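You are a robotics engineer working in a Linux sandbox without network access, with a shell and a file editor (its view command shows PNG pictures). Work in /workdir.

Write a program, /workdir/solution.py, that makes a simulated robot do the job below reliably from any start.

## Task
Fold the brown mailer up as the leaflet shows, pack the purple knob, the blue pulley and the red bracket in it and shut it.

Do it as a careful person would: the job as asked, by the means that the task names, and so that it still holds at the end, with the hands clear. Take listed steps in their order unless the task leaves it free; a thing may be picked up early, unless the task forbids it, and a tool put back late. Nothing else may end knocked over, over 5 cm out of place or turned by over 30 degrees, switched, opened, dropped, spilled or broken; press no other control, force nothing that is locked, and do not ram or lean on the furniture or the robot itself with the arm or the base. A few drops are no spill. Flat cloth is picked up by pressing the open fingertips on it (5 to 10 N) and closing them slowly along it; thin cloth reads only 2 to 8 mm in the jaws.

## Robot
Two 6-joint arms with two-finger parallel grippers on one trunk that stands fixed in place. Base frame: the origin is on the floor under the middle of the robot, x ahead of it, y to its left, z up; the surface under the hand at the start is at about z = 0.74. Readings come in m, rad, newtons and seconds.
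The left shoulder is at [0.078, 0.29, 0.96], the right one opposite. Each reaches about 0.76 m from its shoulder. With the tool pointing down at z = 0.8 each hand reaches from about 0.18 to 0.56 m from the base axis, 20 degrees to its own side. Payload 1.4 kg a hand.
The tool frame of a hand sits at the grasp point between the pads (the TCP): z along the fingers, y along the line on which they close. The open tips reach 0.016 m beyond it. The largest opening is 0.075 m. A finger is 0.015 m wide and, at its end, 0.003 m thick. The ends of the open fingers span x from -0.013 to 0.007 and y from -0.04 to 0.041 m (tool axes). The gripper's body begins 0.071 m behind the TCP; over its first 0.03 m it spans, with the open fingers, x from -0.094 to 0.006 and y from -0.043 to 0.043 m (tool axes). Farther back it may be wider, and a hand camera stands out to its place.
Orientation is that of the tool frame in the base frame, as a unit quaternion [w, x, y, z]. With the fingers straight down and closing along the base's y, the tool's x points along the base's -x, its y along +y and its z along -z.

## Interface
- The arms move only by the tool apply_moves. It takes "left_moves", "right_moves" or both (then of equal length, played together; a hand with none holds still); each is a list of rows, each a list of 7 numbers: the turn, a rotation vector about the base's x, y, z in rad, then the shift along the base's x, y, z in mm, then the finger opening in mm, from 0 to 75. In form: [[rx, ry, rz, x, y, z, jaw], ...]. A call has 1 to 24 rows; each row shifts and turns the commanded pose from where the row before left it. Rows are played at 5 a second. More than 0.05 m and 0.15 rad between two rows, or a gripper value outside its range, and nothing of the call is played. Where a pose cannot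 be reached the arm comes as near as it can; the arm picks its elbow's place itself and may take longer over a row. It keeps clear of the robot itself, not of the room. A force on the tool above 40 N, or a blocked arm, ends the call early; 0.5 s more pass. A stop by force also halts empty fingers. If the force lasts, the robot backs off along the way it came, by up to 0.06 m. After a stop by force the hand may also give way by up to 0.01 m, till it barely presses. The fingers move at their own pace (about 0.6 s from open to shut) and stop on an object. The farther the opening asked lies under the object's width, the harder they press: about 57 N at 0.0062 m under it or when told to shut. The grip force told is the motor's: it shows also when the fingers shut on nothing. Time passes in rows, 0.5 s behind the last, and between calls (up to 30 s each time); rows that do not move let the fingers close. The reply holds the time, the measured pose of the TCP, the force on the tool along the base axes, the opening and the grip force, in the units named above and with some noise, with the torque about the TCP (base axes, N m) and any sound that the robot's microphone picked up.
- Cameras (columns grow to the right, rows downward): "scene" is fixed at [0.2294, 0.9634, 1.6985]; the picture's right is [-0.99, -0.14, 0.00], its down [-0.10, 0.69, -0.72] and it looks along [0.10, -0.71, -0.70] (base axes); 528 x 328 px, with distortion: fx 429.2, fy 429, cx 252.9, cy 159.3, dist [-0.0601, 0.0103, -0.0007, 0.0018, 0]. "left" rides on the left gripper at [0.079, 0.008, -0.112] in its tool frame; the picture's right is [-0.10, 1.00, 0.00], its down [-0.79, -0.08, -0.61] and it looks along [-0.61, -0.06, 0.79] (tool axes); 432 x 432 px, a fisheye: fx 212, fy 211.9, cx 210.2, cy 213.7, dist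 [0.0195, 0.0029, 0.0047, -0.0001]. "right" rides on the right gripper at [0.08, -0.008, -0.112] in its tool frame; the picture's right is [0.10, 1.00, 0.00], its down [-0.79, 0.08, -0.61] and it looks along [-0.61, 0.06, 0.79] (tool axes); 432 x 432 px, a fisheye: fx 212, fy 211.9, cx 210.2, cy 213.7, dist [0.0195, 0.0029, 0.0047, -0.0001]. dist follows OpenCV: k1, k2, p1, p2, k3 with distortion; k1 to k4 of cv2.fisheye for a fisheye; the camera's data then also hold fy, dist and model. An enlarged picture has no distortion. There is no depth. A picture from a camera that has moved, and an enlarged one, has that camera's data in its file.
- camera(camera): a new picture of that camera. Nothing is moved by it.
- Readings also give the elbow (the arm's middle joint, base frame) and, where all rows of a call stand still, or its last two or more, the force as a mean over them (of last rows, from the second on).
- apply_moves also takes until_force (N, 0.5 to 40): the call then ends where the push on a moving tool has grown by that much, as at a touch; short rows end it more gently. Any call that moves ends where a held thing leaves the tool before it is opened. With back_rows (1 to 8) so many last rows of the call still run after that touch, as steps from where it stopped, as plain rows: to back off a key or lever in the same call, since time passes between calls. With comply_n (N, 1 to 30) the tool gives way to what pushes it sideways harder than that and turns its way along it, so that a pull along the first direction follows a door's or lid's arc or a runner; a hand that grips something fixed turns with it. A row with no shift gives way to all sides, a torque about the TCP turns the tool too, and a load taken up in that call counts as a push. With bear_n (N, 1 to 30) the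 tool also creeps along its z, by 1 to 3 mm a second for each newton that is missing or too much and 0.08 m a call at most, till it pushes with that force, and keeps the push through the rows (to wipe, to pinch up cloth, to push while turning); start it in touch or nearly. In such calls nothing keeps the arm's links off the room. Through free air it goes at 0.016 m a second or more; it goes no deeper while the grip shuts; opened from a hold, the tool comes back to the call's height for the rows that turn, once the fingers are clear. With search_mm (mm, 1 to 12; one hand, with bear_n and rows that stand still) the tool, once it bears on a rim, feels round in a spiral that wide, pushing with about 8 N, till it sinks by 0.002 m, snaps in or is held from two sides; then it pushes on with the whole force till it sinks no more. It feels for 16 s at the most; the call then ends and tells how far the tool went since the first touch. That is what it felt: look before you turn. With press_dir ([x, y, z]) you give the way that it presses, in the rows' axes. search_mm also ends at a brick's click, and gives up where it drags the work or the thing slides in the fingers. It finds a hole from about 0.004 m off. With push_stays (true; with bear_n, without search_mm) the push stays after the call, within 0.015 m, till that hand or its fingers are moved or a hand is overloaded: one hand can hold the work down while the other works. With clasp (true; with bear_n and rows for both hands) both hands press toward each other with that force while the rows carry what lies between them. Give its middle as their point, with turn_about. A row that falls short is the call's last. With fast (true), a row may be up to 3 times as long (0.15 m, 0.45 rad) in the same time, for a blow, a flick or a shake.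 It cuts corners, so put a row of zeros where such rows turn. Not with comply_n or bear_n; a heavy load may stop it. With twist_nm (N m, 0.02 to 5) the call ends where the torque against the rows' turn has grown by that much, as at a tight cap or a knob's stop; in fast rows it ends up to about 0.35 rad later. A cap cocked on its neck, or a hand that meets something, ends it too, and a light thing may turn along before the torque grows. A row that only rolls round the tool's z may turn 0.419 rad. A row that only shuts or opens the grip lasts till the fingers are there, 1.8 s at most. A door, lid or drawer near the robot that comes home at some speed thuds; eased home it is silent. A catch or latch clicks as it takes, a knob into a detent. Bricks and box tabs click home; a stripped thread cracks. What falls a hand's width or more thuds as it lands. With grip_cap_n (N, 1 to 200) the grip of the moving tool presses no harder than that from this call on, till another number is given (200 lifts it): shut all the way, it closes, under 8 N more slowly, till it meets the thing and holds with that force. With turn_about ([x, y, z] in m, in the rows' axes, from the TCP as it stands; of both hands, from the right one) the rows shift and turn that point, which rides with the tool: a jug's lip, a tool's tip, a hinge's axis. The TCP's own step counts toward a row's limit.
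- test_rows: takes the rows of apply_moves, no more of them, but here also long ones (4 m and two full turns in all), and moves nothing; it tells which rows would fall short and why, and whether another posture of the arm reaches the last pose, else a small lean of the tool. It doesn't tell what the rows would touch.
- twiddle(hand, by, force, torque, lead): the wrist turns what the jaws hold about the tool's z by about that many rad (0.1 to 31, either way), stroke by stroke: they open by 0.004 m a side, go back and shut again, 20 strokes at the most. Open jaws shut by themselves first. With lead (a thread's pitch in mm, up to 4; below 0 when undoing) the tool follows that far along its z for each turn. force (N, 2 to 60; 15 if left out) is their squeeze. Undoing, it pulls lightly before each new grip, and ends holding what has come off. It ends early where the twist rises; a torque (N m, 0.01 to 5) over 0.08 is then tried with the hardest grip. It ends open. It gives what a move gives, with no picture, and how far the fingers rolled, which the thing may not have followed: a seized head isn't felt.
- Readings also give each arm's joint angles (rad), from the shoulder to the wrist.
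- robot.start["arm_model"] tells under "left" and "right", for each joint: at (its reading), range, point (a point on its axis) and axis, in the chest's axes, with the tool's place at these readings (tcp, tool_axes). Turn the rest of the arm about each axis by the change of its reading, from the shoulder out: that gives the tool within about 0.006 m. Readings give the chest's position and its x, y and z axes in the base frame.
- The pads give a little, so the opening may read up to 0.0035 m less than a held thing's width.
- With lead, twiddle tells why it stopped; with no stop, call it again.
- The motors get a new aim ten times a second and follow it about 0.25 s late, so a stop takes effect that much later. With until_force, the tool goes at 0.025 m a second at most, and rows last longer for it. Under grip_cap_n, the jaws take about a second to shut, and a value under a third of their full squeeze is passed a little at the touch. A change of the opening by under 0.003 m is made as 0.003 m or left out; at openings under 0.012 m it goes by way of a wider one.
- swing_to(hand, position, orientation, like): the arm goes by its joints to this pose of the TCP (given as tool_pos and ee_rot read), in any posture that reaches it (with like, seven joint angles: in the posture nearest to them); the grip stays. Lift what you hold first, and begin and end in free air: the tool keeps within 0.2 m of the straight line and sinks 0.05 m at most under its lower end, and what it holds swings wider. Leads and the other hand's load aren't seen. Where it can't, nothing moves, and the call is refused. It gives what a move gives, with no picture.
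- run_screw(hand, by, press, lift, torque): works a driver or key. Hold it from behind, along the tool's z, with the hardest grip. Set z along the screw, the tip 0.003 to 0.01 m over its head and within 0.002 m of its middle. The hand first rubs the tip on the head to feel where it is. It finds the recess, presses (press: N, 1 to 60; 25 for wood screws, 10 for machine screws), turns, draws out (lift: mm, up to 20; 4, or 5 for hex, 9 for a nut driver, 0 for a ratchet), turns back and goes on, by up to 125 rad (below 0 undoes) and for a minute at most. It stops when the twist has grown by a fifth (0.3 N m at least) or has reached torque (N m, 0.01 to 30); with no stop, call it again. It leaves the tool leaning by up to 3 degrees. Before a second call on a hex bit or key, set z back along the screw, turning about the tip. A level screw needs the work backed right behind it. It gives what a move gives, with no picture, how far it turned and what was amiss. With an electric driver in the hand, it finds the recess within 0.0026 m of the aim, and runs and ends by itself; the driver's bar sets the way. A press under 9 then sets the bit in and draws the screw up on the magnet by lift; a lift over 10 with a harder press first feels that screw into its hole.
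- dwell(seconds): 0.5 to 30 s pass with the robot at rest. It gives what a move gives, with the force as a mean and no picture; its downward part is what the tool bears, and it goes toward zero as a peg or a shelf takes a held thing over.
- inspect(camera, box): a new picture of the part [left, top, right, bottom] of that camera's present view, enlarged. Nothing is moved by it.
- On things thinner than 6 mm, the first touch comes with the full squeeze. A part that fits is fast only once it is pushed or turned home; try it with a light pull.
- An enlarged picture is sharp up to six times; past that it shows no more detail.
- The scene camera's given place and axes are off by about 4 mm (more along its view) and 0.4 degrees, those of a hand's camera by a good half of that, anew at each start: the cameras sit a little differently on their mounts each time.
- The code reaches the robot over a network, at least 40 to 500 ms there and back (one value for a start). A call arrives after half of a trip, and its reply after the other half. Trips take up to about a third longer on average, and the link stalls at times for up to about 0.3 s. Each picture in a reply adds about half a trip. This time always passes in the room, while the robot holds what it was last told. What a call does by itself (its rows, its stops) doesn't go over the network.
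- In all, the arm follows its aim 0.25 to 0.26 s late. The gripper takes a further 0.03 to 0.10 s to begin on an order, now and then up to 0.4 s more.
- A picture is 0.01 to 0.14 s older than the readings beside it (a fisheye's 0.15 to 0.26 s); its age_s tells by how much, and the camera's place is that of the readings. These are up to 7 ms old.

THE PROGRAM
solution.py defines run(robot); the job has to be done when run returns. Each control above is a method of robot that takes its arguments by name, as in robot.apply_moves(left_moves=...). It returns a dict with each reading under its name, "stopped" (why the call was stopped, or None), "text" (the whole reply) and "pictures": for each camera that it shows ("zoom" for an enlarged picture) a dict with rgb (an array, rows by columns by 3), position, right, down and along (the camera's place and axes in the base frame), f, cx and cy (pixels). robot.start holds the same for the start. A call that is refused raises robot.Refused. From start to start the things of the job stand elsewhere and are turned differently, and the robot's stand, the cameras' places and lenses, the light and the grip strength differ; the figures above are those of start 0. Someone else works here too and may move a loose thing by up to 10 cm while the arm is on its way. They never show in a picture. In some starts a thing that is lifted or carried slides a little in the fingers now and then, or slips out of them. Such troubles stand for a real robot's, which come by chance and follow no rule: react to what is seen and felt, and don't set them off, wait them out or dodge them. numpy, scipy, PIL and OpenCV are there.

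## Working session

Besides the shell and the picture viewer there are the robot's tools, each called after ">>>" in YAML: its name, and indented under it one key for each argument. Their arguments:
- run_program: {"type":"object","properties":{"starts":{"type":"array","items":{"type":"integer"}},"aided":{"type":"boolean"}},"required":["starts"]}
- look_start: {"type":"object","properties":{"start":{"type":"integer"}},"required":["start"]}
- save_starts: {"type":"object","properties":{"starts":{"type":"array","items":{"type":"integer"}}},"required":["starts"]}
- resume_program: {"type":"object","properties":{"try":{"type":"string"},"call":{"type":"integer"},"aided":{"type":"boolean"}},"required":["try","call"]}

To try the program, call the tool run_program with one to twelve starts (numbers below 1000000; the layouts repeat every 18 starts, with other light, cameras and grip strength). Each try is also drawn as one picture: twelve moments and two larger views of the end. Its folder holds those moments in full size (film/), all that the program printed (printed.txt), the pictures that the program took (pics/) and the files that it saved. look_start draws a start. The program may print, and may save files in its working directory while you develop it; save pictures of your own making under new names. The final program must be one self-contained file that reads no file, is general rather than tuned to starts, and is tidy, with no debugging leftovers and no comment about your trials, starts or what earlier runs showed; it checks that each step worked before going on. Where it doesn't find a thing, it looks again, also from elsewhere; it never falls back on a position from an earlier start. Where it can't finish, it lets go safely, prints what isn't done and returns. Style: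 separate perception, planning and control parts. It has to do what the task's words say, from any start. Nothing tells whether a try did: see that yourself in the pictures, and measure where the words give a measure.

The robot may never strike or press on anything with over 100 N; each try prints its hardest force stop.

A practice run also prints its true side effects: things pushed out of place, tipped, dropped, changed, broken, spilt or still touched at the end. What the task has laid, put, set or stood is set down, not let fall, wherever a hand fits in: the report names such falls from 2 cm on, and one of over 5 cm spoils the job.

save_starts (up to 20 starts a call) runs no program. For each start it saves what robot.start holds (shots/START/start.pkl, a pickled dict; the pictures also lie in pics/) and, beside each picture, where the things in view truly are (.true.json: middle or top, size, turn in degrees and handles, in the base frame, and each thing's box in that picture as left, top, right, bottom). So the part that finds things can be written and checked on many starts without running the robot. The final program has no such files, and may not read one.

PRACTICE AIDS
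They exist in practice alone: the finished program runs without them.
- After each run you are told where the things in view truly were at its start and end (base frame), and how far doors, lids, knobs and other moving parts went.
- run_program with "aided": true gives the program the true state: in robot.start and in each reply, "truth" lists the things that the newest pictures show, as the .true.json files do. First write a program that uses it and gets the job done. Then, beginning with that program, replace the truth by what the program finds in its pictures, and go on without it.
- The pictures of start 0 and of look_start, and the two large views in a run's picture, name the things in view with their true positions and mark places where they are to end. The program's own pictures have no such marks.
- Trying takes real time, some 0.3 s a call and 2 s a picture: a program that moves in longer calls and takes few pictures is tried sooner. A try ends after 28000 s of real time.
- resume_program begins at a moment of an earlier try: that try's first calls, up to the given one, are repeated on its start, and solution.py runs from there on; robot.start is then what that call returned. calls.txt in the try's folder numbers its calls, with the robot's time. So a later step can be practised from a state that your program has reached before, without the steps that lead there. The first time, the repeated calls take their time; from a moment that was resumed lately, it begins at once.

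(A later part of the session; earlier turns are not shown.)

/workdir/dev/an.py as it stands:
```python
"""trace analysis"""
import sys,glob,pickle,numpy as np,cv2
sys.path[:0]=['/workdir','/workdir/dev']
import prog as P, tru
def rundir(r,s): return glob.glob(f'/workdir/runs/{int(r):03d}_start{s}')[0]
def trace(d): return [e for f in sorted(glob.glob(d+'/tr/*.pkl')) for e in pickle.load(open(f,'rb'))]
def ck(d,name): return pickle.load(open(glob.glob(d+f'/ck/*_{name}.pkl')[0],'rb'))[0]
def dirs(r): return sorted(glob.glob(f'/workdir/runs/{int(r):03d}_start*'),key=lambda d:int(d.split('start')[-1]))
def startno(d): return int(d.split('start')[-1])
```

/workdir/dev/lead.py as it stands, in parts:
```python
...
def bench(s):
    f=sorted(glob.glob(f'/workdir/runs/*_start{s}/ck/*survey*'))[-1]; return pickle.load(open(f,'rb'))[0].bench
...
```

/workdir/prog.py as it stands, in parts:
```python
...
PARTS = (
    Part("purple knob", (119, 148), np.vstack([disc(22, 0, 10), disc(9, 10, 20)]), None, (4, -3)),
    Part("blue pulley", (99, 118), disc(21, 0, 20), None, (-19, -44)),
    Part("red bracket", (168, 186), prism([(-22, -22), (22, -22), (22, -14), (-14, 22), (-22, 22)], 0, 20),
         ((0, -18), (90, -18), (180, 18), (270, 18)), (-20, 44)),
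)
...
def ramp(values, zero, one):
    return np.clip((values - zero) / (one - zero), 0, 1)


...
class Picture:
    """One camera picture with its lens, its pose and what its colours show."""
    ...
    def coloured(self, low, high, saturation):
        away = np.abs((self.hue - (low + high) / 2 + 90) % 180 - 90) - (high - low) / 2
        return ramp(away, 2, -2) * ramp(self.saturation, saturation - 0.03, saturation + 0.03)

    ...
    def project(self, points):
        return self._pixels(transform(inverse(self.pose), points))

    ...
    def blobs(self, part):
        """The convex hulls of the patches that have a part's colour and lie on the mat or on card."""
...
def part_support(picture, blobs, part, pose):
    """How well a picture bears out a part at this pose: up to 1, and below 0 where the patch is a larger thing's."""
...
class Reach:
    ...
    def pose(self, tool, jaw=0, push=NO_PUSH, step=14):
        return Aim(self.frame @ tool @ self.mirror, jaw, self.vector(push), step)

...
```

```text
truly, at the start (base frame, m): brown mailer middle [0.389, 0.052, 0.741], turned -107.0 degrees; purple knob middle [0.637, 0.262, 0.75], turned 110.0 degrees; brown mailer inside top [0.393, 0.051, 0.743], turned -107.0 degrees; blue pulley middle [0.462, -0.197, 0.75], turned -128.0 degrees; red bracket middle [0.375, -0.237, 0.75], turned -28.0 degrees; brown mailer front wall middle [0.303, 0.078, 0.741], turned to 0.0 degrees (shut 90.0, open 0.0); brown mailer left front ear middle [0.339, 0.195, 0.741], turned to -0.0 degrees (shut 90.0, open 0.0); bearing plate middle [0.37, -0.47, 0.744], turned -90.0 degrees; brown mailer left outer wall middle [0.426, 0.174, 0.741], turned to 0.0 degrees (shut 90.0, open 0.0); brown mailer left wall top middle [0.435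, 0.205, 0.741], turned to 0.0 degrees (shut 90.0, open 0.0); spacer tube middle [0.456, -0.45, 0.763], turned -90.0 degrees; brown mailer left inner wall middle [0.444, 0.236, 0.741], turned to 0.0 degrees (shut 90.0, open 0.0); spacer tube middle [0.456, -0.502, 0.763], turned -90.0 degrees; brown mailer right front ear middle [0.269, -0.04, 0.741], turned to -0.0 degrees (shut 90.0, open 0.0); crank middle [0.456, -0.36, 0.766], turned 90.0 degrees; brown mailer left back ear middle [0.51, 0.144, 0.741], turned to 0.0 degrees (shut 90.0, open 0.0)
truly, at the end (base frame, m): brown mailer middle [0.402, 0.013, 0.742], turned -92.0 degrees; purple knob middle [0.637, 0.262, 0.75], turned 110.0 degrees; brown mailer inside top [0.406, 0.013, 0.743], turned -92.0 degrees; blue pulley middle [0.617, -0.209, 0.75], turned -108.0 degrees; red bracket middle [0.368, -0.316, 0.75], turned -171.0 degrees; brown mailer right wall top middle [0.399, -0.082, 0.8], turned to 80.4 degrees (shut 90.0, open 0.0); brown mailer left front ear middle [0.343, 0.137, 0.769], turned to 0.6 degrees (shut 90.0, open 0.0); brown mailer right inner wall middle [0.399, -0.078, 0.772], turned to 98.8 degrees (shut 90.0, open 0.0); brown mailer right outer wall middle [0.399, -0.085, 0.771], turned to 89.6 degrees (shut 90.0, open 0.0); brown mailer right front ear middle [0.364, -0.081, 0.77], turned to 89.5 degrees (shut 90.0, open 0.0); brown mailer front wall middle [0.339, 0.015, 0.77], turned to 88.5 degrees (shut 90.0, open 0.0); brown mailer right lid wing middle [0.458, -0.097, 0.861], turned to -0.4 degrees (shut 90.0, open 0.0); brown mailer right back ear middle [0.433, -0.083, 0.769], turned to 89.6 degrees (shut 90.0, open 0.0); brown mailer left outer wall middle [0.405, 0.141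, 0.742], turned to 0.7 degrees (shut 90.0, open 0.0); brown mailer left wall top middle [0.406, 0.173, 0.742], turned to 0.1 degrees (shut 90.0, open 0.0); brown mailer lid middle [0.461, 0.012, 0.859], turned to 0.4 degrees (shut 90.0, open 0.0)
truly, parts that move: brown mailer front wall turns from 90 (shut) to 0 (open) degrees: 0 at the start, 0 to 88.5 on the way, 88.5 at the end; brown mailer left front ear turns from 90 (shut) to 0 (open) degrees: -0 at the start, -0 to 0.9 on the way, 0.6 at the end; brown mailer left outer wall turns from 90 (shut) to 0 (open) degrees: 0 at the start, 0 to 0.9 on the way, 0.7 at the end; brown mailer left wall top turns from 90 (shut) to 0 (open) degrees: 0 at the start, 0 to 0.1 on the way, 0.1 at the end; brown mailer left inner wall turns from 90 (shut) to 0 (open) degrees: 0 at the start, 0 to 0 on the way, 0 at the end; brown mailer right front ear turns from 90 (shut) to 0 (open) degrees: -0 at the start, -0 to 171 on the way, 89.5 at the end; brown mailer left back ear turns from 90 (shut) to 0 (open) degrees: 0 at the start, -43.7 to 0 on the way, -16 at the end; brown mailer right back ear turns from 90 (shut) to 0 (open) degrees: 0 at the start, -43.7 to 158.7 on the way, 89.6 at the end
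t 300.1 calls 218 cpu 10

start 310: the program ran to its end; ended at 358 s after 202 calls; force stops 0; side effects: mailer front is still touched; picture: runs/088_start310/film.png
truly, at the start (base frame, m): brown mailer middle [0.32, -0.01, 0.741], turned -71.0 degrees; purple knob middle [0.521, 0.238, 0.75], turned -118.0 degrees; brown mailer inside top [0.324, -0.009, 0.743], turned -71.0 degrees; blue pulley middle [0.534, -0.234, 0.75], turned 15.0 degrees; red bracket middle [0.287, -0.295, 0.75], turned 56.0 degrees; brown mailer right inner wall middle [0.383, -0.191, 0.741], turned to 0.0 degrees (shut 90.0, open 0.0); brown mailer right wall top middle [0.373, -0.161, 0.741], turned to 0.0 degrees (shut 90.0, open 0.0); brown mailer right front ear middle [0.276, -0.155, 0.741], turned to -0.0 degrees (shut 90.0, open 0.0); brown mailer right outer wall middle [0.362, -0.13, 0.741], turned to 0.0 degrees (shut 90.0, open 0.0); crank middle [0.356, -0.36, 0.766], turned 90.0 degrees; spool pinion middle [0.426, -0.346, 0.774], turned -90.0 degrees; brown mailer left outer wall middle [0.278, 0.11, 0.741], turned to 0.0 degrees (shut 90.0, open 0.0); brown mailer left wall top middle [0.267, 0.141, 0.741], turned to 0.0 degrees (shut 90.0, open 0.0); brown mailer left front ear middle [0.195, 0.076, 0.741], turned to -0.0 degrees (shut 90.0, open 0.0); brown mailer right back ear middle [0.445, -0.096, 0.741], turned to 0.0 degrees (shut 90.0, open 0.0); brown mailer left inner wall middle [0.257, 0.171, 0.741], turned to 0.0 degrees (shut 90.0, open 0.0)
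truly, at the end (base frame, m): brown mailer middle [0.383, 0.026, 0.742], turned -92.0 degrees; purple knob middle [0.561, 0.236, 0.75], turned -118.0 degrees; brown mailer inside top [0.387, 0.026, 0.743], turned -92.0 degrees; blue pulley middle [0.534, -0.234, 0.75], turned 15.0 degrees; red bracket middle [0.287, -0.295, 0.75], turned 56.0 degrees; brown mailer right wall top middle [0.38, -0.069, 0.8], turned to 80.7 degrees (shut 90.0, open 0.0); brown mailer left front ear middle [0.324, 0.15, 0.769], turned to -1.2 degrees (shut 90.0, open 0.0); brown mailer right inner wall middle [0.38, -0.065, 0.772], turned to 98.5 degrees (shut 90.0, open 0.0); brown mailer right outer wall middle [0.38, -0.072, 0.771], turned to 89.6 degrees (shut 90.0, open 0.0); brown mailer right front ear middle [0.345, -0.068, 0.77], turned to 89.5 degrees (shut 90.0, open 0.0); brown mailer front wall middle [0.321, 0.028, 0.77], turned to 88.8 degrees (shut 90.0, open 0.0); brown mailer right lid wing middle [0.441, -0.084, 0.861], turned to -0.6 degrees (shut 90.0, open 0.0); brown mailer right back ear middle [0.414, -0.07, 0.769], turned to 89.5 degrees (shut 90.0, open 0.0); brown mailer left outer wall middle [0.387, 0.154, 0.742], turned to 0.7 degrees (shut 90.0, open 0.0); brown mailer left wall top middle [0.388, 0.186, 0.742], turned to 1.3 degrees (shut 90.0, open 0.0); brown mailer lid middle [0.445, 0.024, 0.859], turned to -0.2 degrees (shut 90.0, open 0.0)
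truly, parts that move: brown mailer right inner wall turns from 90 (shut) to 0 (open) degrees: 0 at the start, 0 to 110.3 on the way, 98.5 at the end; brown mailer right wall top turns from 90 (shut) to 0 (open) degrees: 0 at the start, 0 to 98.4 on the way, 80.7 at the end; brown mailer right front ear turns from 90 (shut) to 0 (open) degrees: -0 at the start, -0.1 to 163.9 on the way, 89.5 at the end; brown mailer right outer wall turns from 90 (shut) to 0 (open) degrees: 0 at the start, 0 to 90.5 on the way, 89.6 at the end; brown mailer left outer wall turns from 90 (shut) to 0 (open) degrees: 0 at the start, 0 to 2.4 on the way, 0.7 at the end; brown mailer left wall top turns from 90 (shut) to 0 (open) degrees: 0 at the start, 0 to 2.7 on the way, 1.3 at the end; brown mailer left front ear turns from 90 (shut) to 0 (open) degrees: -0 at the start, -1.3 to 1.4 on the way, -1.2 at the end; brown mailer right back ear turns from 90 (shut) to 0 (open) degrees: 0 at the start, -39.9 to 157.5 on the way, 89.5 at the end
While folding the front wall: the right hand lost its hold
t 357.5 calls 202 cpu 12

start 311: the program ran to its end; ended at 497 s after 295 calls; force stops 0; side effects: mailer right side is still touched; mailer right inner is still touched; picture: runs/088_start311/film.png
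truly, at the start (base frame, m): brown mailer middle [0.279, -0.103, 0.741], turned -83.0 degrees; purple knob middle [0.529, 0.101, 0.75], turned -85.0 degrees; brown mailer inside top [0.283, -0.102, 0.743], turned -83.0 degrees; blue pulley middle [0.413, -0.35, 0.75], turned 91.0 degrees; red bracket middle [0.512, -0.269, 0.75], turned 156.0 degrees; brown mailer left outer wall middle [0.264, 0.024, 0.741], turned to 0.0 degrees (shut 90.0, open 0.0); brown mailer left wall top middle [0.26, 0.056, 0.741], turned to 0.0 degrees (shut 90.0, open 0.0); brown mailer right inner wall middle [0.301, -0.293, 0.741], turned to 0.0 degrees (shut 90.0, open 0.0); brown mailer right wall top middle [0.297, -0.261, 0.741], turned to 0.0 degrees (shut 90.0, open 0.0); brown mailer left inner wall middle [0.256, 0.088, 0.741], turned to 0.0 degrees (shut 90.0, open 0.0); brown mailer right outer wall middle [0.294, -0.229, 0.741], turned to 0.0 degrees (shut 90.0, open 0.0); brown mailer left back ear middle [0.353, 0.029, 0.741], turned to 0.0 degrees (shut 90.0, open 0.0); brown mailer right front ear middle [0.204, -0.234, 0.741], turned to -0.0 degrees (shut 90.0, open 0.0); brown mailer left front ear middle [0.176, 0.008, 0.741], turned to -0.0 degrees (shut 90.0, open 0.0); brown mailer right back ear middle [0.382, -0.214, 0.741], turned to 0.0 degrees (shut 90.0, open 0.0); brown mailer back wall middle [0.369, -0.092, 0.741], turned to -0.0 degrees (shut 90.0, open 0.0)
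truly, at the end (base frame, m): brown mailer middle [0.402, -0.142, 0.741], turned -94.0 degrees; purple knob middle [0.588, 0.131, 0.75], turned -83.0 degrees; brown mailer inside top [0.406, -0.142, 0.743], turned -94.0 degrees; blue pulley middle [0.483, -0.385, 0.75], turned -8.0 degrees; red bracket middle [0.571, -0.267, 0.75], turned 176.0 degrees; brown mailer right front ear middle [0.361, -0.235, 0.77], turned to 89.7 degrees (shut 90.0, open 0.0); brown mailer right inner wall middle [0.396, -0.234, 0.772], turned to 98.1 degrees (shut 90.0, open 0.0); brown mailer right outer wall middle [0.395, -0.24, 0.771], turned to 90.2 degrees (shut 90.0, open 0.0); brown mailer right wall top middle [0.396, -0.237, 0.8], turned to 82.3 degrees (shut 90.0, open 0.0); brown mailer left wall top middle [0.409, -0.047, 0.8], turned to 80.5 degrees (shut 90.0, open 0.0); brown mailer left inner wall middle [0.408, -0.051, 0.772], turned to 98.7 degrees (shut 90.0, open 0.0); brown mailer left outer wall middle [0.409, -0.044, 0.771], turned to 89.6 degrees (shut 90.0, open 0.0); brown mailer left front ear middle [0.374, -0.045, 0.77], turned to 89.5 degrees (shut 90.0, open 0.0); brown mailer left back ear middle [0.443, -0.05, 0.769], turned to 89.5 degrees (shut 90.0, open 0.0); brown mailer left lid wing middle [0.472, -0.038, 0.861], turned to 0.1 degrees (shut 90.0, open 0.0); brown mailer front wall middle [0.34, -0.138, 0.77], turned to 89.1 degrees (shut 90.0, open 0.0)
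truly, parts that move: brown mailer left outer wall turns from 90 (shut) to 0 (open) degrees: 0 at the start, 0 to 90.4 on the way, 89.6 at the end; brown mailer left wall top turns from 90 (shut) to 0 (open) degrees: 0 at the start, 0 to 98.9 on the way, 80.5 at the end; brown mailer right inner wall turns from 90 (shut) to 0 (open) degrees: 0 at the start, -0.2 to 110.3 on the way, 98.1 at the end; brown mailer right wall top turns from 90 (shut) to 0 (open) degrees: 0 at the start, -0.3 to 98.2 on the way, 82.3 at the end; brown mailer left inner wall turns from 90 (shut) to 0 (open) degrees: 0 at the start, 0 to 111.8 on the way, 98.7 at the end; brown mailer right outer wall turns from 90 (shut) to 0 (open) degrees: 0 at the start, 0 to 90.4 on the way, 90.2 at the end; brown mailer left back ear turns from 90 (shut) to 0 (open) degrees: 0 at the start, -25.4 to 164.8 on the way, 89.5 at the end; brown mailer right front ear turns from 90 (shut) to 0 (open) degrees: -0 at the start, -0 to 167.4 on the way, 89.7 at the end
t 496.8 calls 295 cpu 12

start 312: the program ran to its end; ended at 340 s after 249 calls; force stops 0; side effects: mailer front is still touched; picture: runs/088_start312/film.png
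truly, at the start (base frame, m): brown mailer middle [0.303, 0.069, 0.741], turned -89.0 degrees; purple knob middle [0.469, 0.276, 0.75], turned -79.0 degrees; brown mailer inside top [0.307, 0.069, 0.743], turned -89.0 degrees; blue pulley middle [0.396, -0.212, 0.75], turned -71.0 degrees; red bracket middle [0.497, -0.187, 0.75], turned -152.0 degrees; brown mailer right inner wall middle [0.304, -0.123, 0.741], turned to 0.0 degrees (shut 90.0, open 0.0); brown mailer right wall top middle [0.304, -0.091, 0.741], turned to 0.0 degrees (shut 90.0, open 0.0); brown mailer left back ear middle [0.391, 0.192, 0.741], turned to 0.0 degrees (shut 90.0, open 0.0); brown mailer right outer wall middle [0.304, -0.058, 0.741], turned to 0.0 degrees (shut 90.0, open 0.0); brown mailer left outer wall middle [0.301, 0.197, 0.741], turned to 0.0 degrees (shut 90.0, open 0.0); brown mailer left wall top middle [0.301, 0.229, 0.741], turned to 0.0 degrees (shut 90.0, open 0.0); brown mailer right back ear middle [0.393, -0.052, 0.741], turned to 0.0 degrees (shut 90.0, open 0.0); brown mailer back wall middle [0.393, 0.07, 0.741], turned to -0.0 degrees (shut 90.0, open 0.0); brown mailer left inner wall middle [0.301, 0.261, 0.741], turned to 0.0 degrees (shut 90.0, open 0.0); brown mailer right front ear middle [0.215, -0.054, 0.741], turned to -0.0 degrees (shut 90.0, open 0.0); brown mailer left lid wing middle [0.482, 0.179, 0.741], turned to 0.0 degrees (shut 90.0, open 0.0)
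truly, at the end (base frame, m): brown mailer middle [0.416, 0.083, 0.742], turned -91.0 degrees; purple knob middle [0.582, 0.282, 0.75], turned -59.0 degrees; brown mailer inside top [0.42, 0.083, 0.743], turned -91.0 degrees; blue pulley middle [0.302, -0.263, 0.75], turned -91.0 degrees; red bracket middle [0.558, -0.24, 0.75], turned 178.0 degrees; brown mailer right wall top middle [0.415, -0.012, 0.8], turned to 80.6 degrees (shut 90.0, open 0.0); brown mailer left front ear middle [0.355, 0.206, 0.769], turned to -1.0 degrees (shut 90.0, open 0.0); brown mailer right inner wall middle [0.415, -0.009, 0.772], turned to 98.6 degrees (shut 90.0, open 0.0); brown mailer right front ear middle [0.38, -0.012, 0.77], turned to 89.5 degrees (shut 90.0, open 0.0); brown mailer right outer wall middle [0.415, -0.016, 0.771], turned to 89.6 degrees (shut 90.0, open 0.0); brown mailer front wall middle [0.354, 0.084, 0.77], turned to 89.0 degrees (shut 90.0, open 0.0); brown mailer right back ear middle [0.45, -0.013, 0.77], turned to 89.5 degrees (shut 90.0, open 0.0); brown mailer right lid wing middle [0.479, -0.026, 0.861], turned to -0.5 degrees (shut 90.0, open 0.0); brown mailer left outer wall middle [0.418, 0.21, 0.742], turned to 0.6 degrees (shut 90.0, open 0.0); brown mailer left wall top middle [0.418, 0.243, 0.742], turned to 1.2 degrees (shut 90.0, open 0.0); brown mailer lid middle [0.48, 0.082, 0.859], turned to -0.1 degrees (shut 90.0, open 0.0)
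truly, parts that move: brown mailer right inner wall turns from 90 (shut) to 0 (open) degrees: 0 at the start, 0 to 111.5 on the way, 98.6 at the end; brown mailer right wall top turns from 90 (shut) to 0 (open) degrees: 0 at the start, 0 to 98.9 on the way, 80.6 at the end; brown mailer left back ear turns from 90 (shut) to 0 (open) degrees: 0 at the start, -32.2 to 0 on the way, -8.3 at the end; brown mailer right outer wall turns from 90 (shut) to 0 (open) degrees: 0 at the start, 0 to 90.4 on the way, 89.6 at the end; brown mailer left outer wall turns from 90 (shut) to 0 (open) degrees: 0 at the start, 0 to 2.4 on the way, 0.6 at the end; brown mailer left wall top turns from 90 (shut) to 0 (open) degrees: 0 at the start, 0 to 2.1 on the way, 1.2 at the end; brown mailer right back ear turns from 90 (shut) to 0 (open) degrees: 0 at the start, -32.2 to 149.9 on the way, 89.5 at the end; brown mailer back wall turns from 90 (shut) to 0 (open) degrees: -0 at the start, -0 to 149.1 on the way, 88.6 at the end
While folding the front wall: the right hand lost its hold
t 339.6 calls 249 cpu 13
```

```bash
cd /workdir && cp solution.py dev/stub088.py && cp dev/validated_086.py solution.py && python3 dev/pt.py 88 298 20 175 | cut -c1-190 | head -90
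```

```text
22 25s calibrate:1554 T(277,174,5) d[5,-11,0,0,0,0] |L e0,2,-1 r0 w75.0 |R e-3,0,-2 r1 w75.0
26 31s calibrate:1554 T(277,174,5) d[4,-11,0,0,0,0] |L e-3,-1,-1 r1 w75.0 |R e0,0,-2 r1 w75.0
   # 28 STEP finding the mailer and the parts True
28 31s finding the mailer and the parts T(277,174,5) d[4,-11,0,0,0,0]
30 37s make_room:2406 T(277,174,5) d[4,-11,0,0,0,0] |L e-1,0,0 r0 w0.0 |R e-2,0,-1 r0 w0.0
33 42s pick:2115 T(277,174,5) d[5,-11,0,0,0,0] |L e0,1,-1 r0 w64.2
36 44s pick:2124 T(277,174,5) d[5,-11,0,0,0,0] |L e2,2,2 r1 w64.2
38 48s search_part:1613 T(277,174,5) d[4,-11,0,0,0,0] |L e-2,0,2 r0 w73.2 |R e1,-1,-2 r0 w75.0
43 55s pick:2115 T(277,174,5) d[5,-11,0,0,0,0] |L e0,1,-1 r0 w64.2
46 57s pick:2124 T(277,174,5) d[5,-11,0,0,0,0] |L e1,2,0 r0 w64.2
48 62s search_part:1613 T(277,174,5) d[5,-11,0,0,0,0] |L e0,1,-1 r0 w73.2 |R e1,0,-1 r0 w75.0
53 69s pick:2115 T(277,174,5) d[5,-11,0,0,0,0] |L e-3,1,-1 r0 w64.2
56 70s pick:2124 T(277,174,5) d[5,-11,0,0,0,0] |L e3,0,1 r0 w64.2
58 75s search_part:1613 T(277,174,5) d[5,-11,0,0,0,0] |L e1,-1,1 r1 w73.2 |R e1,0,-1 r0 w75.0
62 79s search_part:1613 T(277,174,5) d[5,-11,0,0,0,0] |L e-2,1,-1 r0 w73.2 |R e4,-1,0 r1 w75.0
67 84s pick:2115 T(277,174,5) d[5,-11,0,0,0,0] |L e0,-1,0 r0 w64.2
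70 86s pick:2124 T(277,174,5) d[5,-11,0,0,0,0] |L e2,-2,3 r0 w64.2
72 90s search_part:1613 T(277,174,5) d[5,-11,0,0,0,0] |L e0,0,1 r0 w75.0 |R e-1,2,-1 r0 w75.0
76 94s search_part:1613 T(277,174,5) d[5,-11,0,0,0,0] |L e-2,2,0 r0 w75.0 |R e2,-2,2 r1 w75.0
81 100s pick:2115 T(277,174,5) d[5,-11,0,0,0,0] |L e-2,0,1 r0 w64.2
84 101s pick:2124 T(277,174,5) d[5,-11,0,0,0,0] |L e1,0,2 r0 w64.2
86 106s search_part:1613 T(277,174,5) d[5,-11,0,0,0,0] |L e-1,1,1 r1 w73.2 |R e-1,2,-1 r0 w75.0
91 113s pick:2115 T(277,174,5) d[5,-11,0,0,0,0] |L e-2,-1,0 r0 w64.2
94 115s pick:2124 T(277,174,5) d[5,-11,0,0,0,0] |L e1,1,4 r0 w64.2
96 119s search_part:1613 T(277,174,5) d[5,-11,0,0,0,0] |L e0,-2,-2 r1 w73.2 |R e0,1,-1 r0 w75.0
   # 98 SETBACK Setback('the purple knob cannot be taken')
100 123s withdraw:1490 T(277,174,5) d[5,-11,0,0,0,0] |L e4,-2,4 r13 w73.2 |R e0,2,1 r13 w75.0
102 127s take_stock:1507 T(277,174,5) d[4,-11,0,0,0,0] |L e-1,-1,-2 r1 w73.2 |R e-1,-3,-6 r1 w75.0
104 127s LOOK take_stock:1507 T(277,174,5) d[6,-10,0,0,0,0] fit 269 0.96
106 133s make_room:2406 T(277,174,5) d[6,-10,0,0,0,0] |L e0,1,0 r1 w0.0 |R e-3,0,-3 r1 w0.0
109 138s pick:2115 T(277,174,5) d[6,-10,0,0,0,0] |L e-1,0,-1 r0 w64.5
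112 140s pick:2124 T(277,174,5) d[6,-10,0,0,0,0] |L e0,1,2 r1 w64.5
114 145s search_part:1613 T(277,174,5) d[6,-10,0,0,0,0] |L e-1,0,0 r1 w73.5 |R e0,0,-1 r0 w74.8
119 152s pick:2115 T(277,174,5) d[6,-10,0,0,0,0] |L e-1,-1,-2 r0 w64.5
122 154s pick:2124 T(277,174,5) d[6,-10,0,0,0,0] |L e1,0,1 r0 w64.5
124 158s search_part:1613 T(277,174,5) d[6,-10,0,0,0,0] |L e-2,0,0 r0 w73.5 |R e0,1,-2 r0 w74.8
129 165s pick:2115 T(277,174,5) d[6,-10,0,0,0,0] |L e-2,-1,0 r1 w63.5
132 167s pick:2124 T(277,174,5) d[6,-10,0,0,0,0] |L e-1,0,6 r1 w63.5
134 171s search_part:1613 T(277,174,5) d[6,-10,0,0,0,0] |L e0,-1,-2 r1 w72.5 |R e-1,1,-2 r1 w74.8
138 174s search_part:1613 T(277,174,5) d[6,-10,0,0,0,0] |L e-1,-1,-1 r1 w72.5 |R e2,-2,1 r1 w74.8
143 180s pick:2115 T(277,174,5) d[6,-10,0,0,0,0] |L e0,-2,-2 r1 w63.7
146 182s pick:2124 T(277,174,5) d[6,-10,0,0,0,0] |L e2,-3,2 r1 w63.7
148 186s search_part:1613 T(277,174,5) d[6,-10,0,0,0,0] |L e0,-1,0 r0 w72.7 |R e-2,1,-2 r0 w74.8
152 190s search_part:1613 T(277,174,5) d[6,-10,0,0,0,0] |L e-1,1,0 r0 w72.7 |R e0,0,0 r1 w74.8
157 195s pick:2115 T(277,174,5) d[6,-10,0,0,0,0] |L e-2,-1,-2 r0 w65.7
160 197s pick:2124 T(277,174,5) d[6,-10,0,0,0,0] |L e1,0,3 r0 w65.7
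162 201s search_part:1613 T(277,174,5) d[6,-10,0,0,0,0] |L e0,0,0 r1 w74.7 |R e-2,3,-2 r0 w74.8
167 208s pick:2115 T(277,174,5) d[6,-10,0,0,0,0] |L e-2,-1,-2 r1 w65.7
170 210s pick:2124 T(277,174,5) d[6,-10,0,0,0,0] |L e1,-1,1 r0 w65.7
172 214s search_part:1613 T(277,174,5) d[6,-10,0,0,0,0] |L e-1,-3,0 r0 w74.7 |R e0,2,-1 r0 w74.8
```

```bash
cd /workdir && python3 dev/pt.py 88 308 300 340 | cut -c1-330 | head -50; cat dev/an.py | head -50
```

```text
   # 300 test_rows stop None heard None right hand would fall short: row 1 (row 1: the arm would meet the robot's body; short by 0.043 m and 0.14 rad; no clear posture reaches the last pose from here; it does with the tool turned by [-0.14
   # 301 test_rows stop None heard None right hand would fall short: row 1 (row 1: the arm would meet the robot's body; short by 0.033 m and 0.105 rad; no clear posture reaches the last pose from here; it does with the tool turned by [-0.1
   # 302 test_rows stop None heard None right hand would fall short: row 1 (row 1: the arm would meet the robot's body; short by 0.024 m and 0.087 rad; no clear posture reaches the last pose from here; it does with the tool turned by [-0.1
   # 303 test_rows stop None heard None right hand would fall short: row 1 (row 1: the arm would meet the robot's body; short by 0.018 m and 0.052 rad; no clear posture reaches the last pose from here; it does with the tool turned by [-0.1
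   # 304 test_rows stop None heard None right hand would fall short: row 1 (row 1: the arm would meet the robot's body; short by 0.013 m and 0.052 rad; no clear posture reaches the last pose from here; it does with the tool turned by [-0.2
304 466s withdraw:1490 T(369,-144,-10) d[-3,-94,0,0,0,-10] F89 B89 o90 oR90 t80 tR82 i99 iR98 fe90 feR90 be90 beR90 |L e0,3,-4 r1 w0.0
   # 305 test_rows stop None heard None right hand would fall short: row 1, 2, 3, 4 (row 1: the arm would meet the robot's body; short by 0.039 m and 0.14 rad; another posture of the arm reaches the last pose)
   # 306 test_rows stop None heard None right hand would fall short: row 1, 2, 3, 4 (row 1: the arm would meet the robot's body; short by 0.03 m and 0.122 rad; another posture of the arm reaches the last pose)
   # 307 test_rows stop None heard None right hand would fall short: row 1, 2, 3, 4 (row 1: the arm would meet the robot's body; short by 0.023 m and 0.105 rad; another posture of the arm reaches the last pose)
   # 308 test_rows stop None heard None right hand would fall short: row 1, 2, 3, 4, 5, 6, 7, 8, 9, 10, 11, 12, 13 (row 1: the arm would meet the robot's body; short by 0.018 m and 0.105 rad; another posture of the arm reaches the last pos
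   # 309 test_rows stop None heard None right hand would fall short: row 1, 2, 3, 4, 5, 6, 7, 8, 9, 10, 11, 12, 13 (row 1: the arm would meet the robot's body; short by 0.016 m and 0.087 rad; another posture of the arm reaches the last pos
309 466s pack:2435 T(369,-144,-10) d[-3,-94,0,0,0,-10] |L e0,3,-4 r1 w0.0 |R e0,0,2 r1 w8.7
   # 309 SETBACK Setback('an arm would meet the robot or the other arm')
   # 310 test_rows stop None heard None right hand would fall short: row 1 (row 1: the arm would meet the robot's body; short by 0.024 m and 0.07 rad; another posture of the arm reaches the last pose)
   # 311 test_rows stop None heard None right hand would fall short: row 1 (row 1: the arm would meet the robot's body; short by 0.017 m and 0.052 rad; another posture of the arm reaches the last pose)
   # 312 test_rows stop None heard None right hand would fall short: row 1, 6 (row 1: the arm would meet the robot's body; short by 0.013 m and 0.052 rad; another posture of the arm reaches the last pose)
   # 313 test_rows stop None heard None right hand would fall short: row 1, 6, 7, 8 (row 1: the arm would meet the robot's body; short by 0.009 m and 0.035 rad; another posture of the arm reaches the last pose)
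   # 314 test_rows stop None heard None right hand would fall short: row 1, 6, 7, 8 (row 1: the arm would meet the robot's body; short by 0.007 m and 0.035 rad; another posture of the arm reaches the last pose)
314 466s withdraw:1490 T(369,-144,-10) d[-3,-94,0,0,0,-10] |L e0,3,-4 r1 w0.0 |R e0,0,2 r1 w8.7
   # 315 test_rows stop None heard None right hand would fall short: row 1, 2, 3, 4 (row 1: the arm would meet the robot's body; short by 0.039 m and 0.14 rad; another posture of the arm reaches the last pose)
   # 316 test_rows stop None heard None right hand would fall short: row 1, 2, 3, 4 (row 1: the arm would meet the robot's body; short by 0.03 m and 0.122 rad; another posture of the arm reaches the last pose)
   # 317 test_rows stop None heard None right hand would fall short: row 1, 2, 3, 4 (row 1: the arm would meet the robot's body; short by 0.023 m and 0.105 rad; another posture of the arm reaches the last pose)
   # 318 test_rows stop None heard None right hand would fall short: row 1, 2, 3, 4, 5, 6, 7, 8, 9, 10, 11, 12, 13 (row 1: the arm would meet the robot's body; short by 0.018 m and 0.105 rad; another posture of the arm reaches the last pos
   # 319 test_rows stop None heard None right hand would fall short: row 1, 2, 3, 4, 5, 6, 7, 8, 9, 10, 11, 12, 13 (row 1: the arm would meet the robot's body; short by 0.016 m and 0.087 rad; another posture of the arm reaches the last pos
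319 466s pack:2435 T(369,-144,-10) d[-3,-94,0,0,0,-10] |L e0,3,-4 r1 w0.0 |R e0,0,2 r1 w8.7
   # 319 SETBACK Setback('an arm would meet the robot or the other arm')
   # 320 test_rows stop None heard None right hand would fall short: row 1 (row 1: the arm would meet the robot's body; short by 0.024 m and 0.07 rad; another posture of the arm reaches the last pose)
   # 321 test_rows stop None heard None right hand would fall short: row 1 (row 1: the arm would meet the robot's body; short by 0.017 m and 0.052 rad; another posture of the arm reaches the last pose)
   # 322 test_rows stop None heard None right hand would fall short: row 1, 6 (row 1: the arm would meet the robot's body; short by 0.013 m and 0.052 rad; another posture of the arm reaches the last pose)
   # 323 test_rows stop None heard None right hand would fall short: row 1, 6, 7, 8 (row 1: the arm would meet the robot's body; short by 0.009 m and 0.035 rad; another posture of the arm reaches the last pose)
   # 324 test_rows stop None heard None right hand would fall short: row 1, 6, 7, 8 (row 1: the arm would meet the robot's body; short by 0.007 m and 0.035 rad; another posture of the arm reaches the last pose)
324 466s withdraw:1490 T(369,-144,-10) d[-3,-94,0,0,0,-10] |L e0,3,-4 r1 w0.0 |R e0,0,2 r1 w8.7
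   # 325 test_rows stop None heard None right hand would fall short: row 1, 2, 3, 4 (row 1: the arm would meet the robot's body; short by 0.039 m and 0.14 rad; another posture of the arm reaches the last pose)
   # 326 test_rows stop None heard None right hand would fall short: row 1, 2, 3, 4 (row 1: the arm would meet the robot's body; short by 0.03 m and 0.122 rad; another posture of the arm reaches the last pose)
   # 327 test_rows stop None heard None right hand would fall short: row 1, 2, 3, 4 (row 1: the arm would meet the robot's body; short by 0.023 m and 0.105 rad; another posture of the arm reaches the last pose)
   # 328 test_rows stop None heard None right hand would fall short: row 1, 2, 3, 4, 5, 6, 7, 8, 9, 10, 11, 12, 13 (row 1: the arm would meet the robot's body; short by 0.018 m and 0.105 rad; another posture of the arm reaches the last pos
   # 329 test_rows stop None heard None right hand would fall short: row 1, 2, 3, 4, 5, 6, 7, 8, 9, 10, 11, 12, 13 (row 1: the arm would meet the robot's body; short by 0.016 m and 0.087 rad; another posture of the arm reaches the last pos
329 466s pack:2435 T(369,-144,-10) d[-3,-94,0,0,0,-10] |L e0,3,-4 r1 w0.0 |R e0,0,2 r1 w8.7
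   # 329 SETBACK Setback('an arm would meet the robot or the other arm')
   # 330 test_rows stop None heard None right hand would fall short: row 1 (row 1: the arm would meet the robot's body; short by 0.024 m and 0.07 rad; another posture of the arm reaches the last pose)
   # 331 test_rows stop None heard None right hand would fall short: row 1 (row 1: the arm would meet the robot's body; short by 0.017 m and 0.052 rad; another posture of the arm reaches the last pose)
   # 332 test_rows stop None heard None right hand would fall short: row 1, 6 (row 1: the arm would meet the robot's body; short by 0.013 m and 0.052 rad; another posture of the arm reaches the last pose)
   # 333 test_rows stop None heard None right hand would fall short: row 1, 6, 7, 8 (row 1: the arm would meet the robot's body; short by 0.009 m and 0.035 rad; another posture of the arm reaches the last pose)
   # 334 test_rows stop None heard None right hand would fall short: row 1, 6, 7, 8 (row 1: the arm would meet the robot's body; short by 0.007 m and 0.035 rad; another posture of the arm reaches the last pose)
334 466s withdraw:1490 T(369,-144,-10) d[-3,-94,0,0,0,-10] |L e0,3,-4 r1 w0.0 |R e0,0,2 r1 w8.7
   # 334 STEP packing the parts False
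334 466s packing the parts T(369,-144,-10) d[-3,-94,0,0,0,-10]
"""trace analysis"""
import sys,glob,pickle,numpy as np,cv2
sys.path[:0]=['/workdir','/workdir/dev']
import prog as P, tru
def rundir(r,s): return glob.glob(f'/workdir/runs/{int(r):03d}_start{s}')[0]
def trace(d): return [e for f in sorted(glob.glob(d+'/tr/*.pkl')) for e in pickle.load(open(f,'rb'))]
def ck(d,name): return pickle.load(open(glob.glob(d+f'/ck/*_{name}.pkl')[0],'rb'))[0]
def dirs(r): return sorted(glob.glob(f'/workdir/runs/{int(r):03d}_start*'),key=lambda d:int(d.split('start')[-1]))
def startno(d): return int(d.split('start')[-1])
```

```bash
cd /workdir && cat > dev/k298.py <<'E'
import sys; sys.path.insert(0,'/workdir/dev')
import an,numpy as np,cv2; P=an.P
d=an.rundir(88,298); tr=an.trace(d); job=an.ck(d,'survey'); h=job.bench.hands[0]
print(h.gains)
ims=[]; last=None
for e in tr:
    if e['kind']=='move': last=e
    if e['kind']=='raw' and last and last['tag'].startswith('pick:2115') and e['call']==last['call']+1:
        pic=P.Picture(e['data'],last['hands']['left']['camera'],h.gains); part=P.PARTS[0]
        bl=pic.blobs(part); pose=last['parts'][part.name]
        c=pic.project(pose[:3,3]+[0,0,10]).astype(int)
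        win=(slice(c[1]-12,c[1]+12),slice(c[0]-12,c[0]+12))
        print(e['call'],len(bl),round(P.part_support(pic,bl,part,pose),2),'hue',np.percentile(pic.hue[win],[10,50,90]).round(),'sat',np.percentile(pic.saturation[win],[10,50,90]).round(2),'val',np.percentile(pic.value[win],[10,50,90]).round())
        if len(ims)<2:
            m=pic.coloured(*part.hues,0.3)*P.ramp(pic.value,28,40)
            ims.append(np.hstack([e['data']['rgb'],np.uint8(np.clip(pic.rgb,0,255)),np.uint8(np.dstack([m,pic.mat,pic.card])*255)]))
cv2.imwrite('view/a.png',np.vstack(ims)[...,::-1])
E
python3 dev/k298.py
```

```text
[0.9 1.  1.1]
34 0 0.0 hue [126. 127. 128.] sat [0.5 0.5 0.8] val [ 37. 107. 151.]
44 0 0.0 hue [126. 128. 129.] sat [0.2 0.3 0.8] val [ 34. 151. 206.]
54 0 0.0 hue [126. 128. 129.] sat [0.2 0.3 0.8] val [ 28. 134. 190.]
68 0 0.0 hue [126. 127. 128.] sat [0.5 0.5 0.8] val [ 32.  99. 143.]
82 0 0.0 hue [126. 128. 129.] sat [0.2 0.3 0.8] val [ 32. 142. 195.]
92 0 0.0 hue [126. 127. 129.] sat [0.2 0.3 0.8] val [ 31. 137. 194.]
110 0 0.0 hue [127. 128. 129.] sat [0.2 0.3 0.8] val [ 29. 136. 199.]
120 0 0.0 hue [127. 127. 129.] sat [0.2 0.3 0.8] val [ 31. 141. 204.]
130 0 0.0 hue [127. 127. 128.] sat [0.5 0.5 0.8] val [ 37. 103. 146.]
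144 0 0.0 hue [126. 127. 128.] sat [0.4 0.5 0.8] val [ 36. 102. 150.]
158 0 0.0 hue [126. 127. 128.] sat [0.5 0.6 0.8] val [ 35.  96. 148.]
168 0 0.0 hue [126. 127. 128.] sat [0.5 0.5 0.8] val [ 34.  96. 145.]
190 1 0.57 hue [127. 127. 128.] sat [0.5 0.5 0.8] val [ 40. 114. 161.]
221 1 0.57 hue [126. 127. 128.] sat [0.5 0.6 0.8] val [ 47. 115. 157.]
239 1 0.0 hue [ 67. 111. 113.] sat [0.3 0.8 0.9] val [23. 53. 69.]
```

View /workdir/view/a.png

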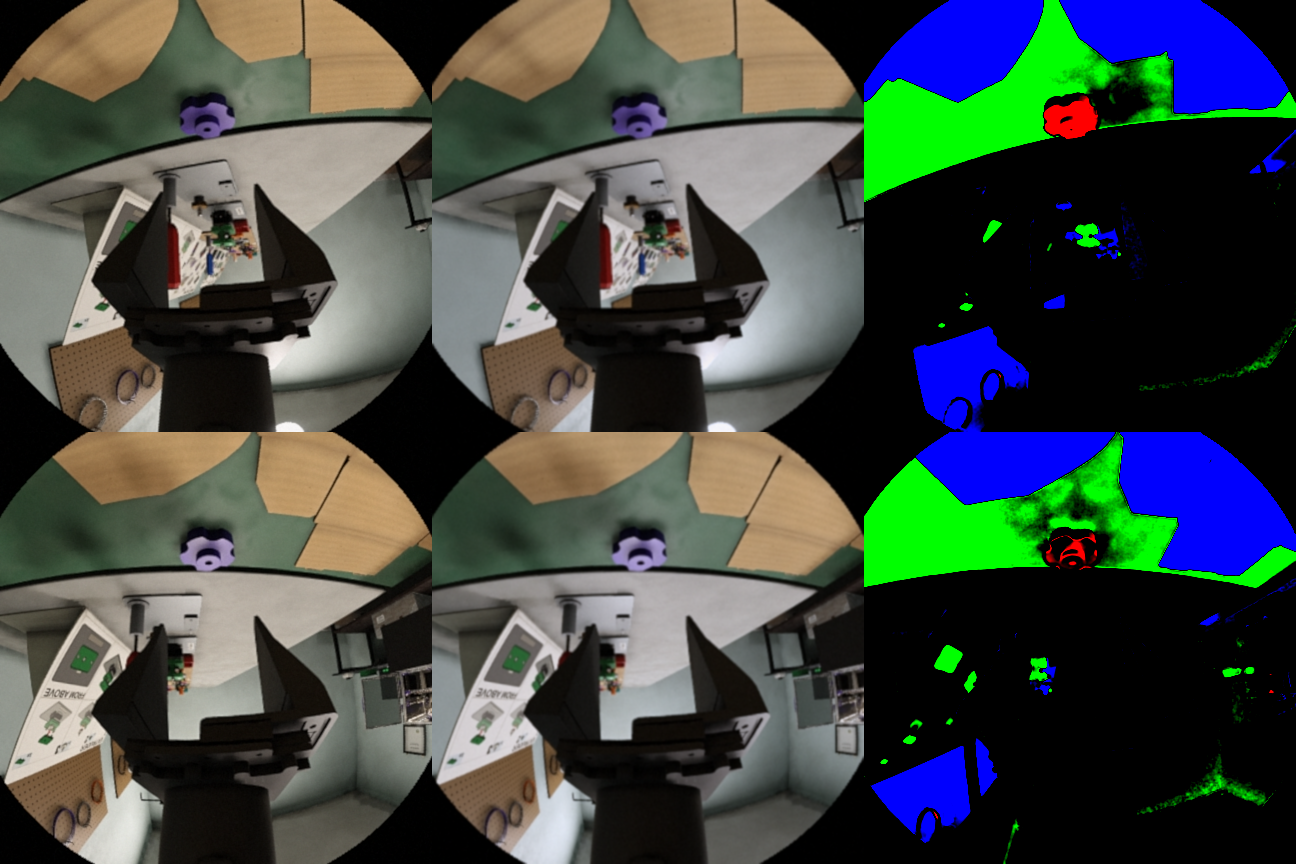

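```bash
cd /workdir && python3 dev/pt.py 88 308 205 300 | grep -v "LOOK" | cut -c1-260 | awk 'NR<14 || /pack|SETB|TROUB|test_rows|STEP/' | head -34; echo; python3 dev/pt.py 88 304 395 470 | grep -B7 -A3 "SETBACK" | cut -c1-230;  python3 dev/pt.py 88 304 | grep SHOVED
```

```text
206 312s roll:1933 T(398,-32,-1) d[-2,-4,0,0,0,0] F89 B88 oR90 tR98/90 iR55/60 feR92/102 be-9 beR90 |L e3,0,0 r1 w2.4 |R e-1,-2,0 r1 w30.9
209 325s seat_tabs:1941 T(398,-32,-1) d[-2,-4,0,0,0,0] |L e3,0,0 r1 w2.4 |R e-1,-1,0 r1 w33.9
211 327s seat_tabs:1944 T(398,-32,-1) d[-2,-4,0,0,0,0] tR69/75 iR111/105 |L e3,0,0 r1 w2.4 |R e0,-1,-2 r1 w8.4
213 329s seat_tabs:1949 T(398,-32,-1) d[-2,-4,0,0,0,0] tR76 iR104 |L e3,0,0 r1 w2.4 |R e-1,-1,0 r0 w9.3
215 331s seat_tabs:1949 T(398,-32,-1) d[-2,-4,0,0,0,0] |L e3,0,0 r1 w2.4 |R e-1,-1,0 r0 w9.3
217 332s seat_tabs:1950 T(398,-32,-1) d[-2,-4,0,0,0,0] tR79/75 iR100/105 |L e3,0,0 r1 w2.4 |R e-2,-5,-1 r1 w29.4
219 334s seat_tabs:1951 T(398,-32,-1) d[-2,-4,0,0,0,0] |L e3,0,0 r1 w2.4 |R e1,-1,1 r0 w29.7
   # 221 apply_moves stop None heard click, click 
221 340s press_top:1956 T(398,-32,-1) d[-2,-4,0,0,0,0] |L e4,0,0 r1 w2.4 |R e-8,-2,-3 r1 w0.0
223 342s press_top:1957 T(398,-32,-1) d[-2,-4,0,0,0,0] |L e4,0,0 r1 w2.4 |R e-4,-1,-1 r0 w0.0
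   # 223 STEP folding the first side True
223 342s folding the first side T(398,-32,-1) d[-2,-4,0,0,0,0]
   # 223 TROUBLE second_side
   # 290 STEP folding the second side True
   # 290 TROUBLE pack
   # 295 test_rows stop None heard None right hand would fall short: row 1 (row 1: the arm would meet the robot's body; short by 0.043 m and 0.14 rad; no clear posture reaches the last pose from here; it does with the tool turned by [-0.14
   # 296 test_rows stop None heard None right hand would fall short: row 1 (row 1: the arm would meet the robot's body; short by 0.033 m and 0.105 rad; no clear posture reaches the last pose from here; it does with the tool turned by [-0.1
   # 297 test_rows stop None heard None right hand would fall short: row 1 (row 1: the arm would meet the robot's body; short by 0.024 m and 0.087 rad; no clear posture reaches the last pose from here; it does with the tool turned by [-0.1
   # 298 test_rows stop None heard None right hand would fall short: row 1 (row 1: the arm would meet the robot's body; short by 0.018 m and 0.052 rad; no clear posture reaches the last pose from here; it does with the tool turned by [-0.1
   # 299 test_rows stop None heard None right hand would fall short: row 1 (row 1: the arm would meet the robot's body; short by 0.013 m and 0.052 rad; no clear posture reaches the last pose from here; it does with the tool turned by [-0.2
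   # 299 SETBACK Setback('an arm would meet the robot or the other arm')
   # 300 test_rows stop None heard None right hand would fall short: row 1 (row 1: the arm would meet the robot's body; short by 0.043 m and 0.14 rad; no clear posture reaches the last pose from here; it does with the tool turned by [-0.14

453 753s put_in:2197 T(363,43,-1) d[-6,-2,0,0,0,0] |R e-1,0,-3 r1 w43.2
455 756s put_in:2198 T(364,43,-1) d[-6,-1,0,0,0,0] |L e-1,-1,-2 r1 w64.1 |R e-1,0,-3 r1 w43.2
456 756s LOOK put_in:2198 T(364,43,-1) d[-7,-2,0,0,0,0] fit 233 0.91
458 761s put_in:2200 T(363,43,-1) d[-7,-3,0,0,0,0] |L e-1,0,-2 r1 w64.1 |R e-1,0,-3 r0 w43.2
460 765s put_in:2201 T(363,43,-1) d[-7,-3,0,0,0,0] |R e-3,-1,-2 r0 w43.2
   # 462 apply_moves stop stopped in row 10 (right hand): the force on the tool passed its limit at 40 N (the readings are from after the stop); the commanded pose is now the measured one heard None 
462 768s set_down:2147 T(366,36,-1) d[-5,-10,0,0,0,0] |R e0,0,0 r0 w43.2
   # 462 SETBACK Setback('stopped in row 10 (right hand): the force on the tool passed its limit at 40 N (the readings are from after the stop); the commanded pose is now the measured one')
464 772s withdraw:1490 T(366,36,-1) d[-5,-10,0,0,0,0] |L e0,0,1 r1 w74.9
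466 774s withdraw:1490 T(364,41,-3) d[-7,-5,0,0,0,-1] |R e-3,-3,-3 r0 w55.4
468 778s take_stock:1507 T(364,41,-3) d[-7,-5,0,0,0,-1] |L e0,1,-3 r1 w74.9 |R e-1,-1,-2 r0 w55.4
   # 323 SHOVED purple knob [618. 280.] [529. 243.]
   # 342 SHOVED blue pulley [ 518. -241.] [ 455. -184.]
   # 363 SHOVED red bracket [ 279. -248.] [ 300. -159.]
```

```bash
cd /workdir && ls dev | tr '\n' ' '; echo; for r in 076 077 078 079 080 083 084 085 088; do echo -n "$r:$(ls -d runs/${r}_*/tr 2>/dev/null | wc -l) "; done; nproc
```

```text
__pycache__ an.py armov.py bel.py benches.pkl body.py brk.py build.py cal1.py cal2.py cal3.py cands.py cast.py ctl.py dry.py dry2.py dryall.py ears.py ed.py exp_lid.py fast.py forces.py fr.py fx.py geo.py gp.py grip.py hands.py har.py j5.py jumps.py k298.py l15.py lead.py leads.py leads2.py lids.py lk.py mapv.py mont.py montage.py moved.py mv.py o_ear.py o_lid.py o_lid2.py opt.py ov.py pc.py places.py plan.py plot.py pnp.py prog_076.py prog_081.py prog_083.py prog_084.py prog_085.py prog_086.py pt.py q1.py rec.py rect0.py relook.py replay.py retrace.py rolls.py sab.py sdsup.py sheet86.py sheet86b.py st2.py st3.py st4.py st5.py st6.py steps.py stub088.py stub_084.py sv.py svp.py t12.py t12b.py t12c.py tags.py topv.py tri.py trouble.py tru.py validated_086.py 
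076:12 077:1 078:0 079:0 080:0 083:12 084:12 085:12 088:12 2
```

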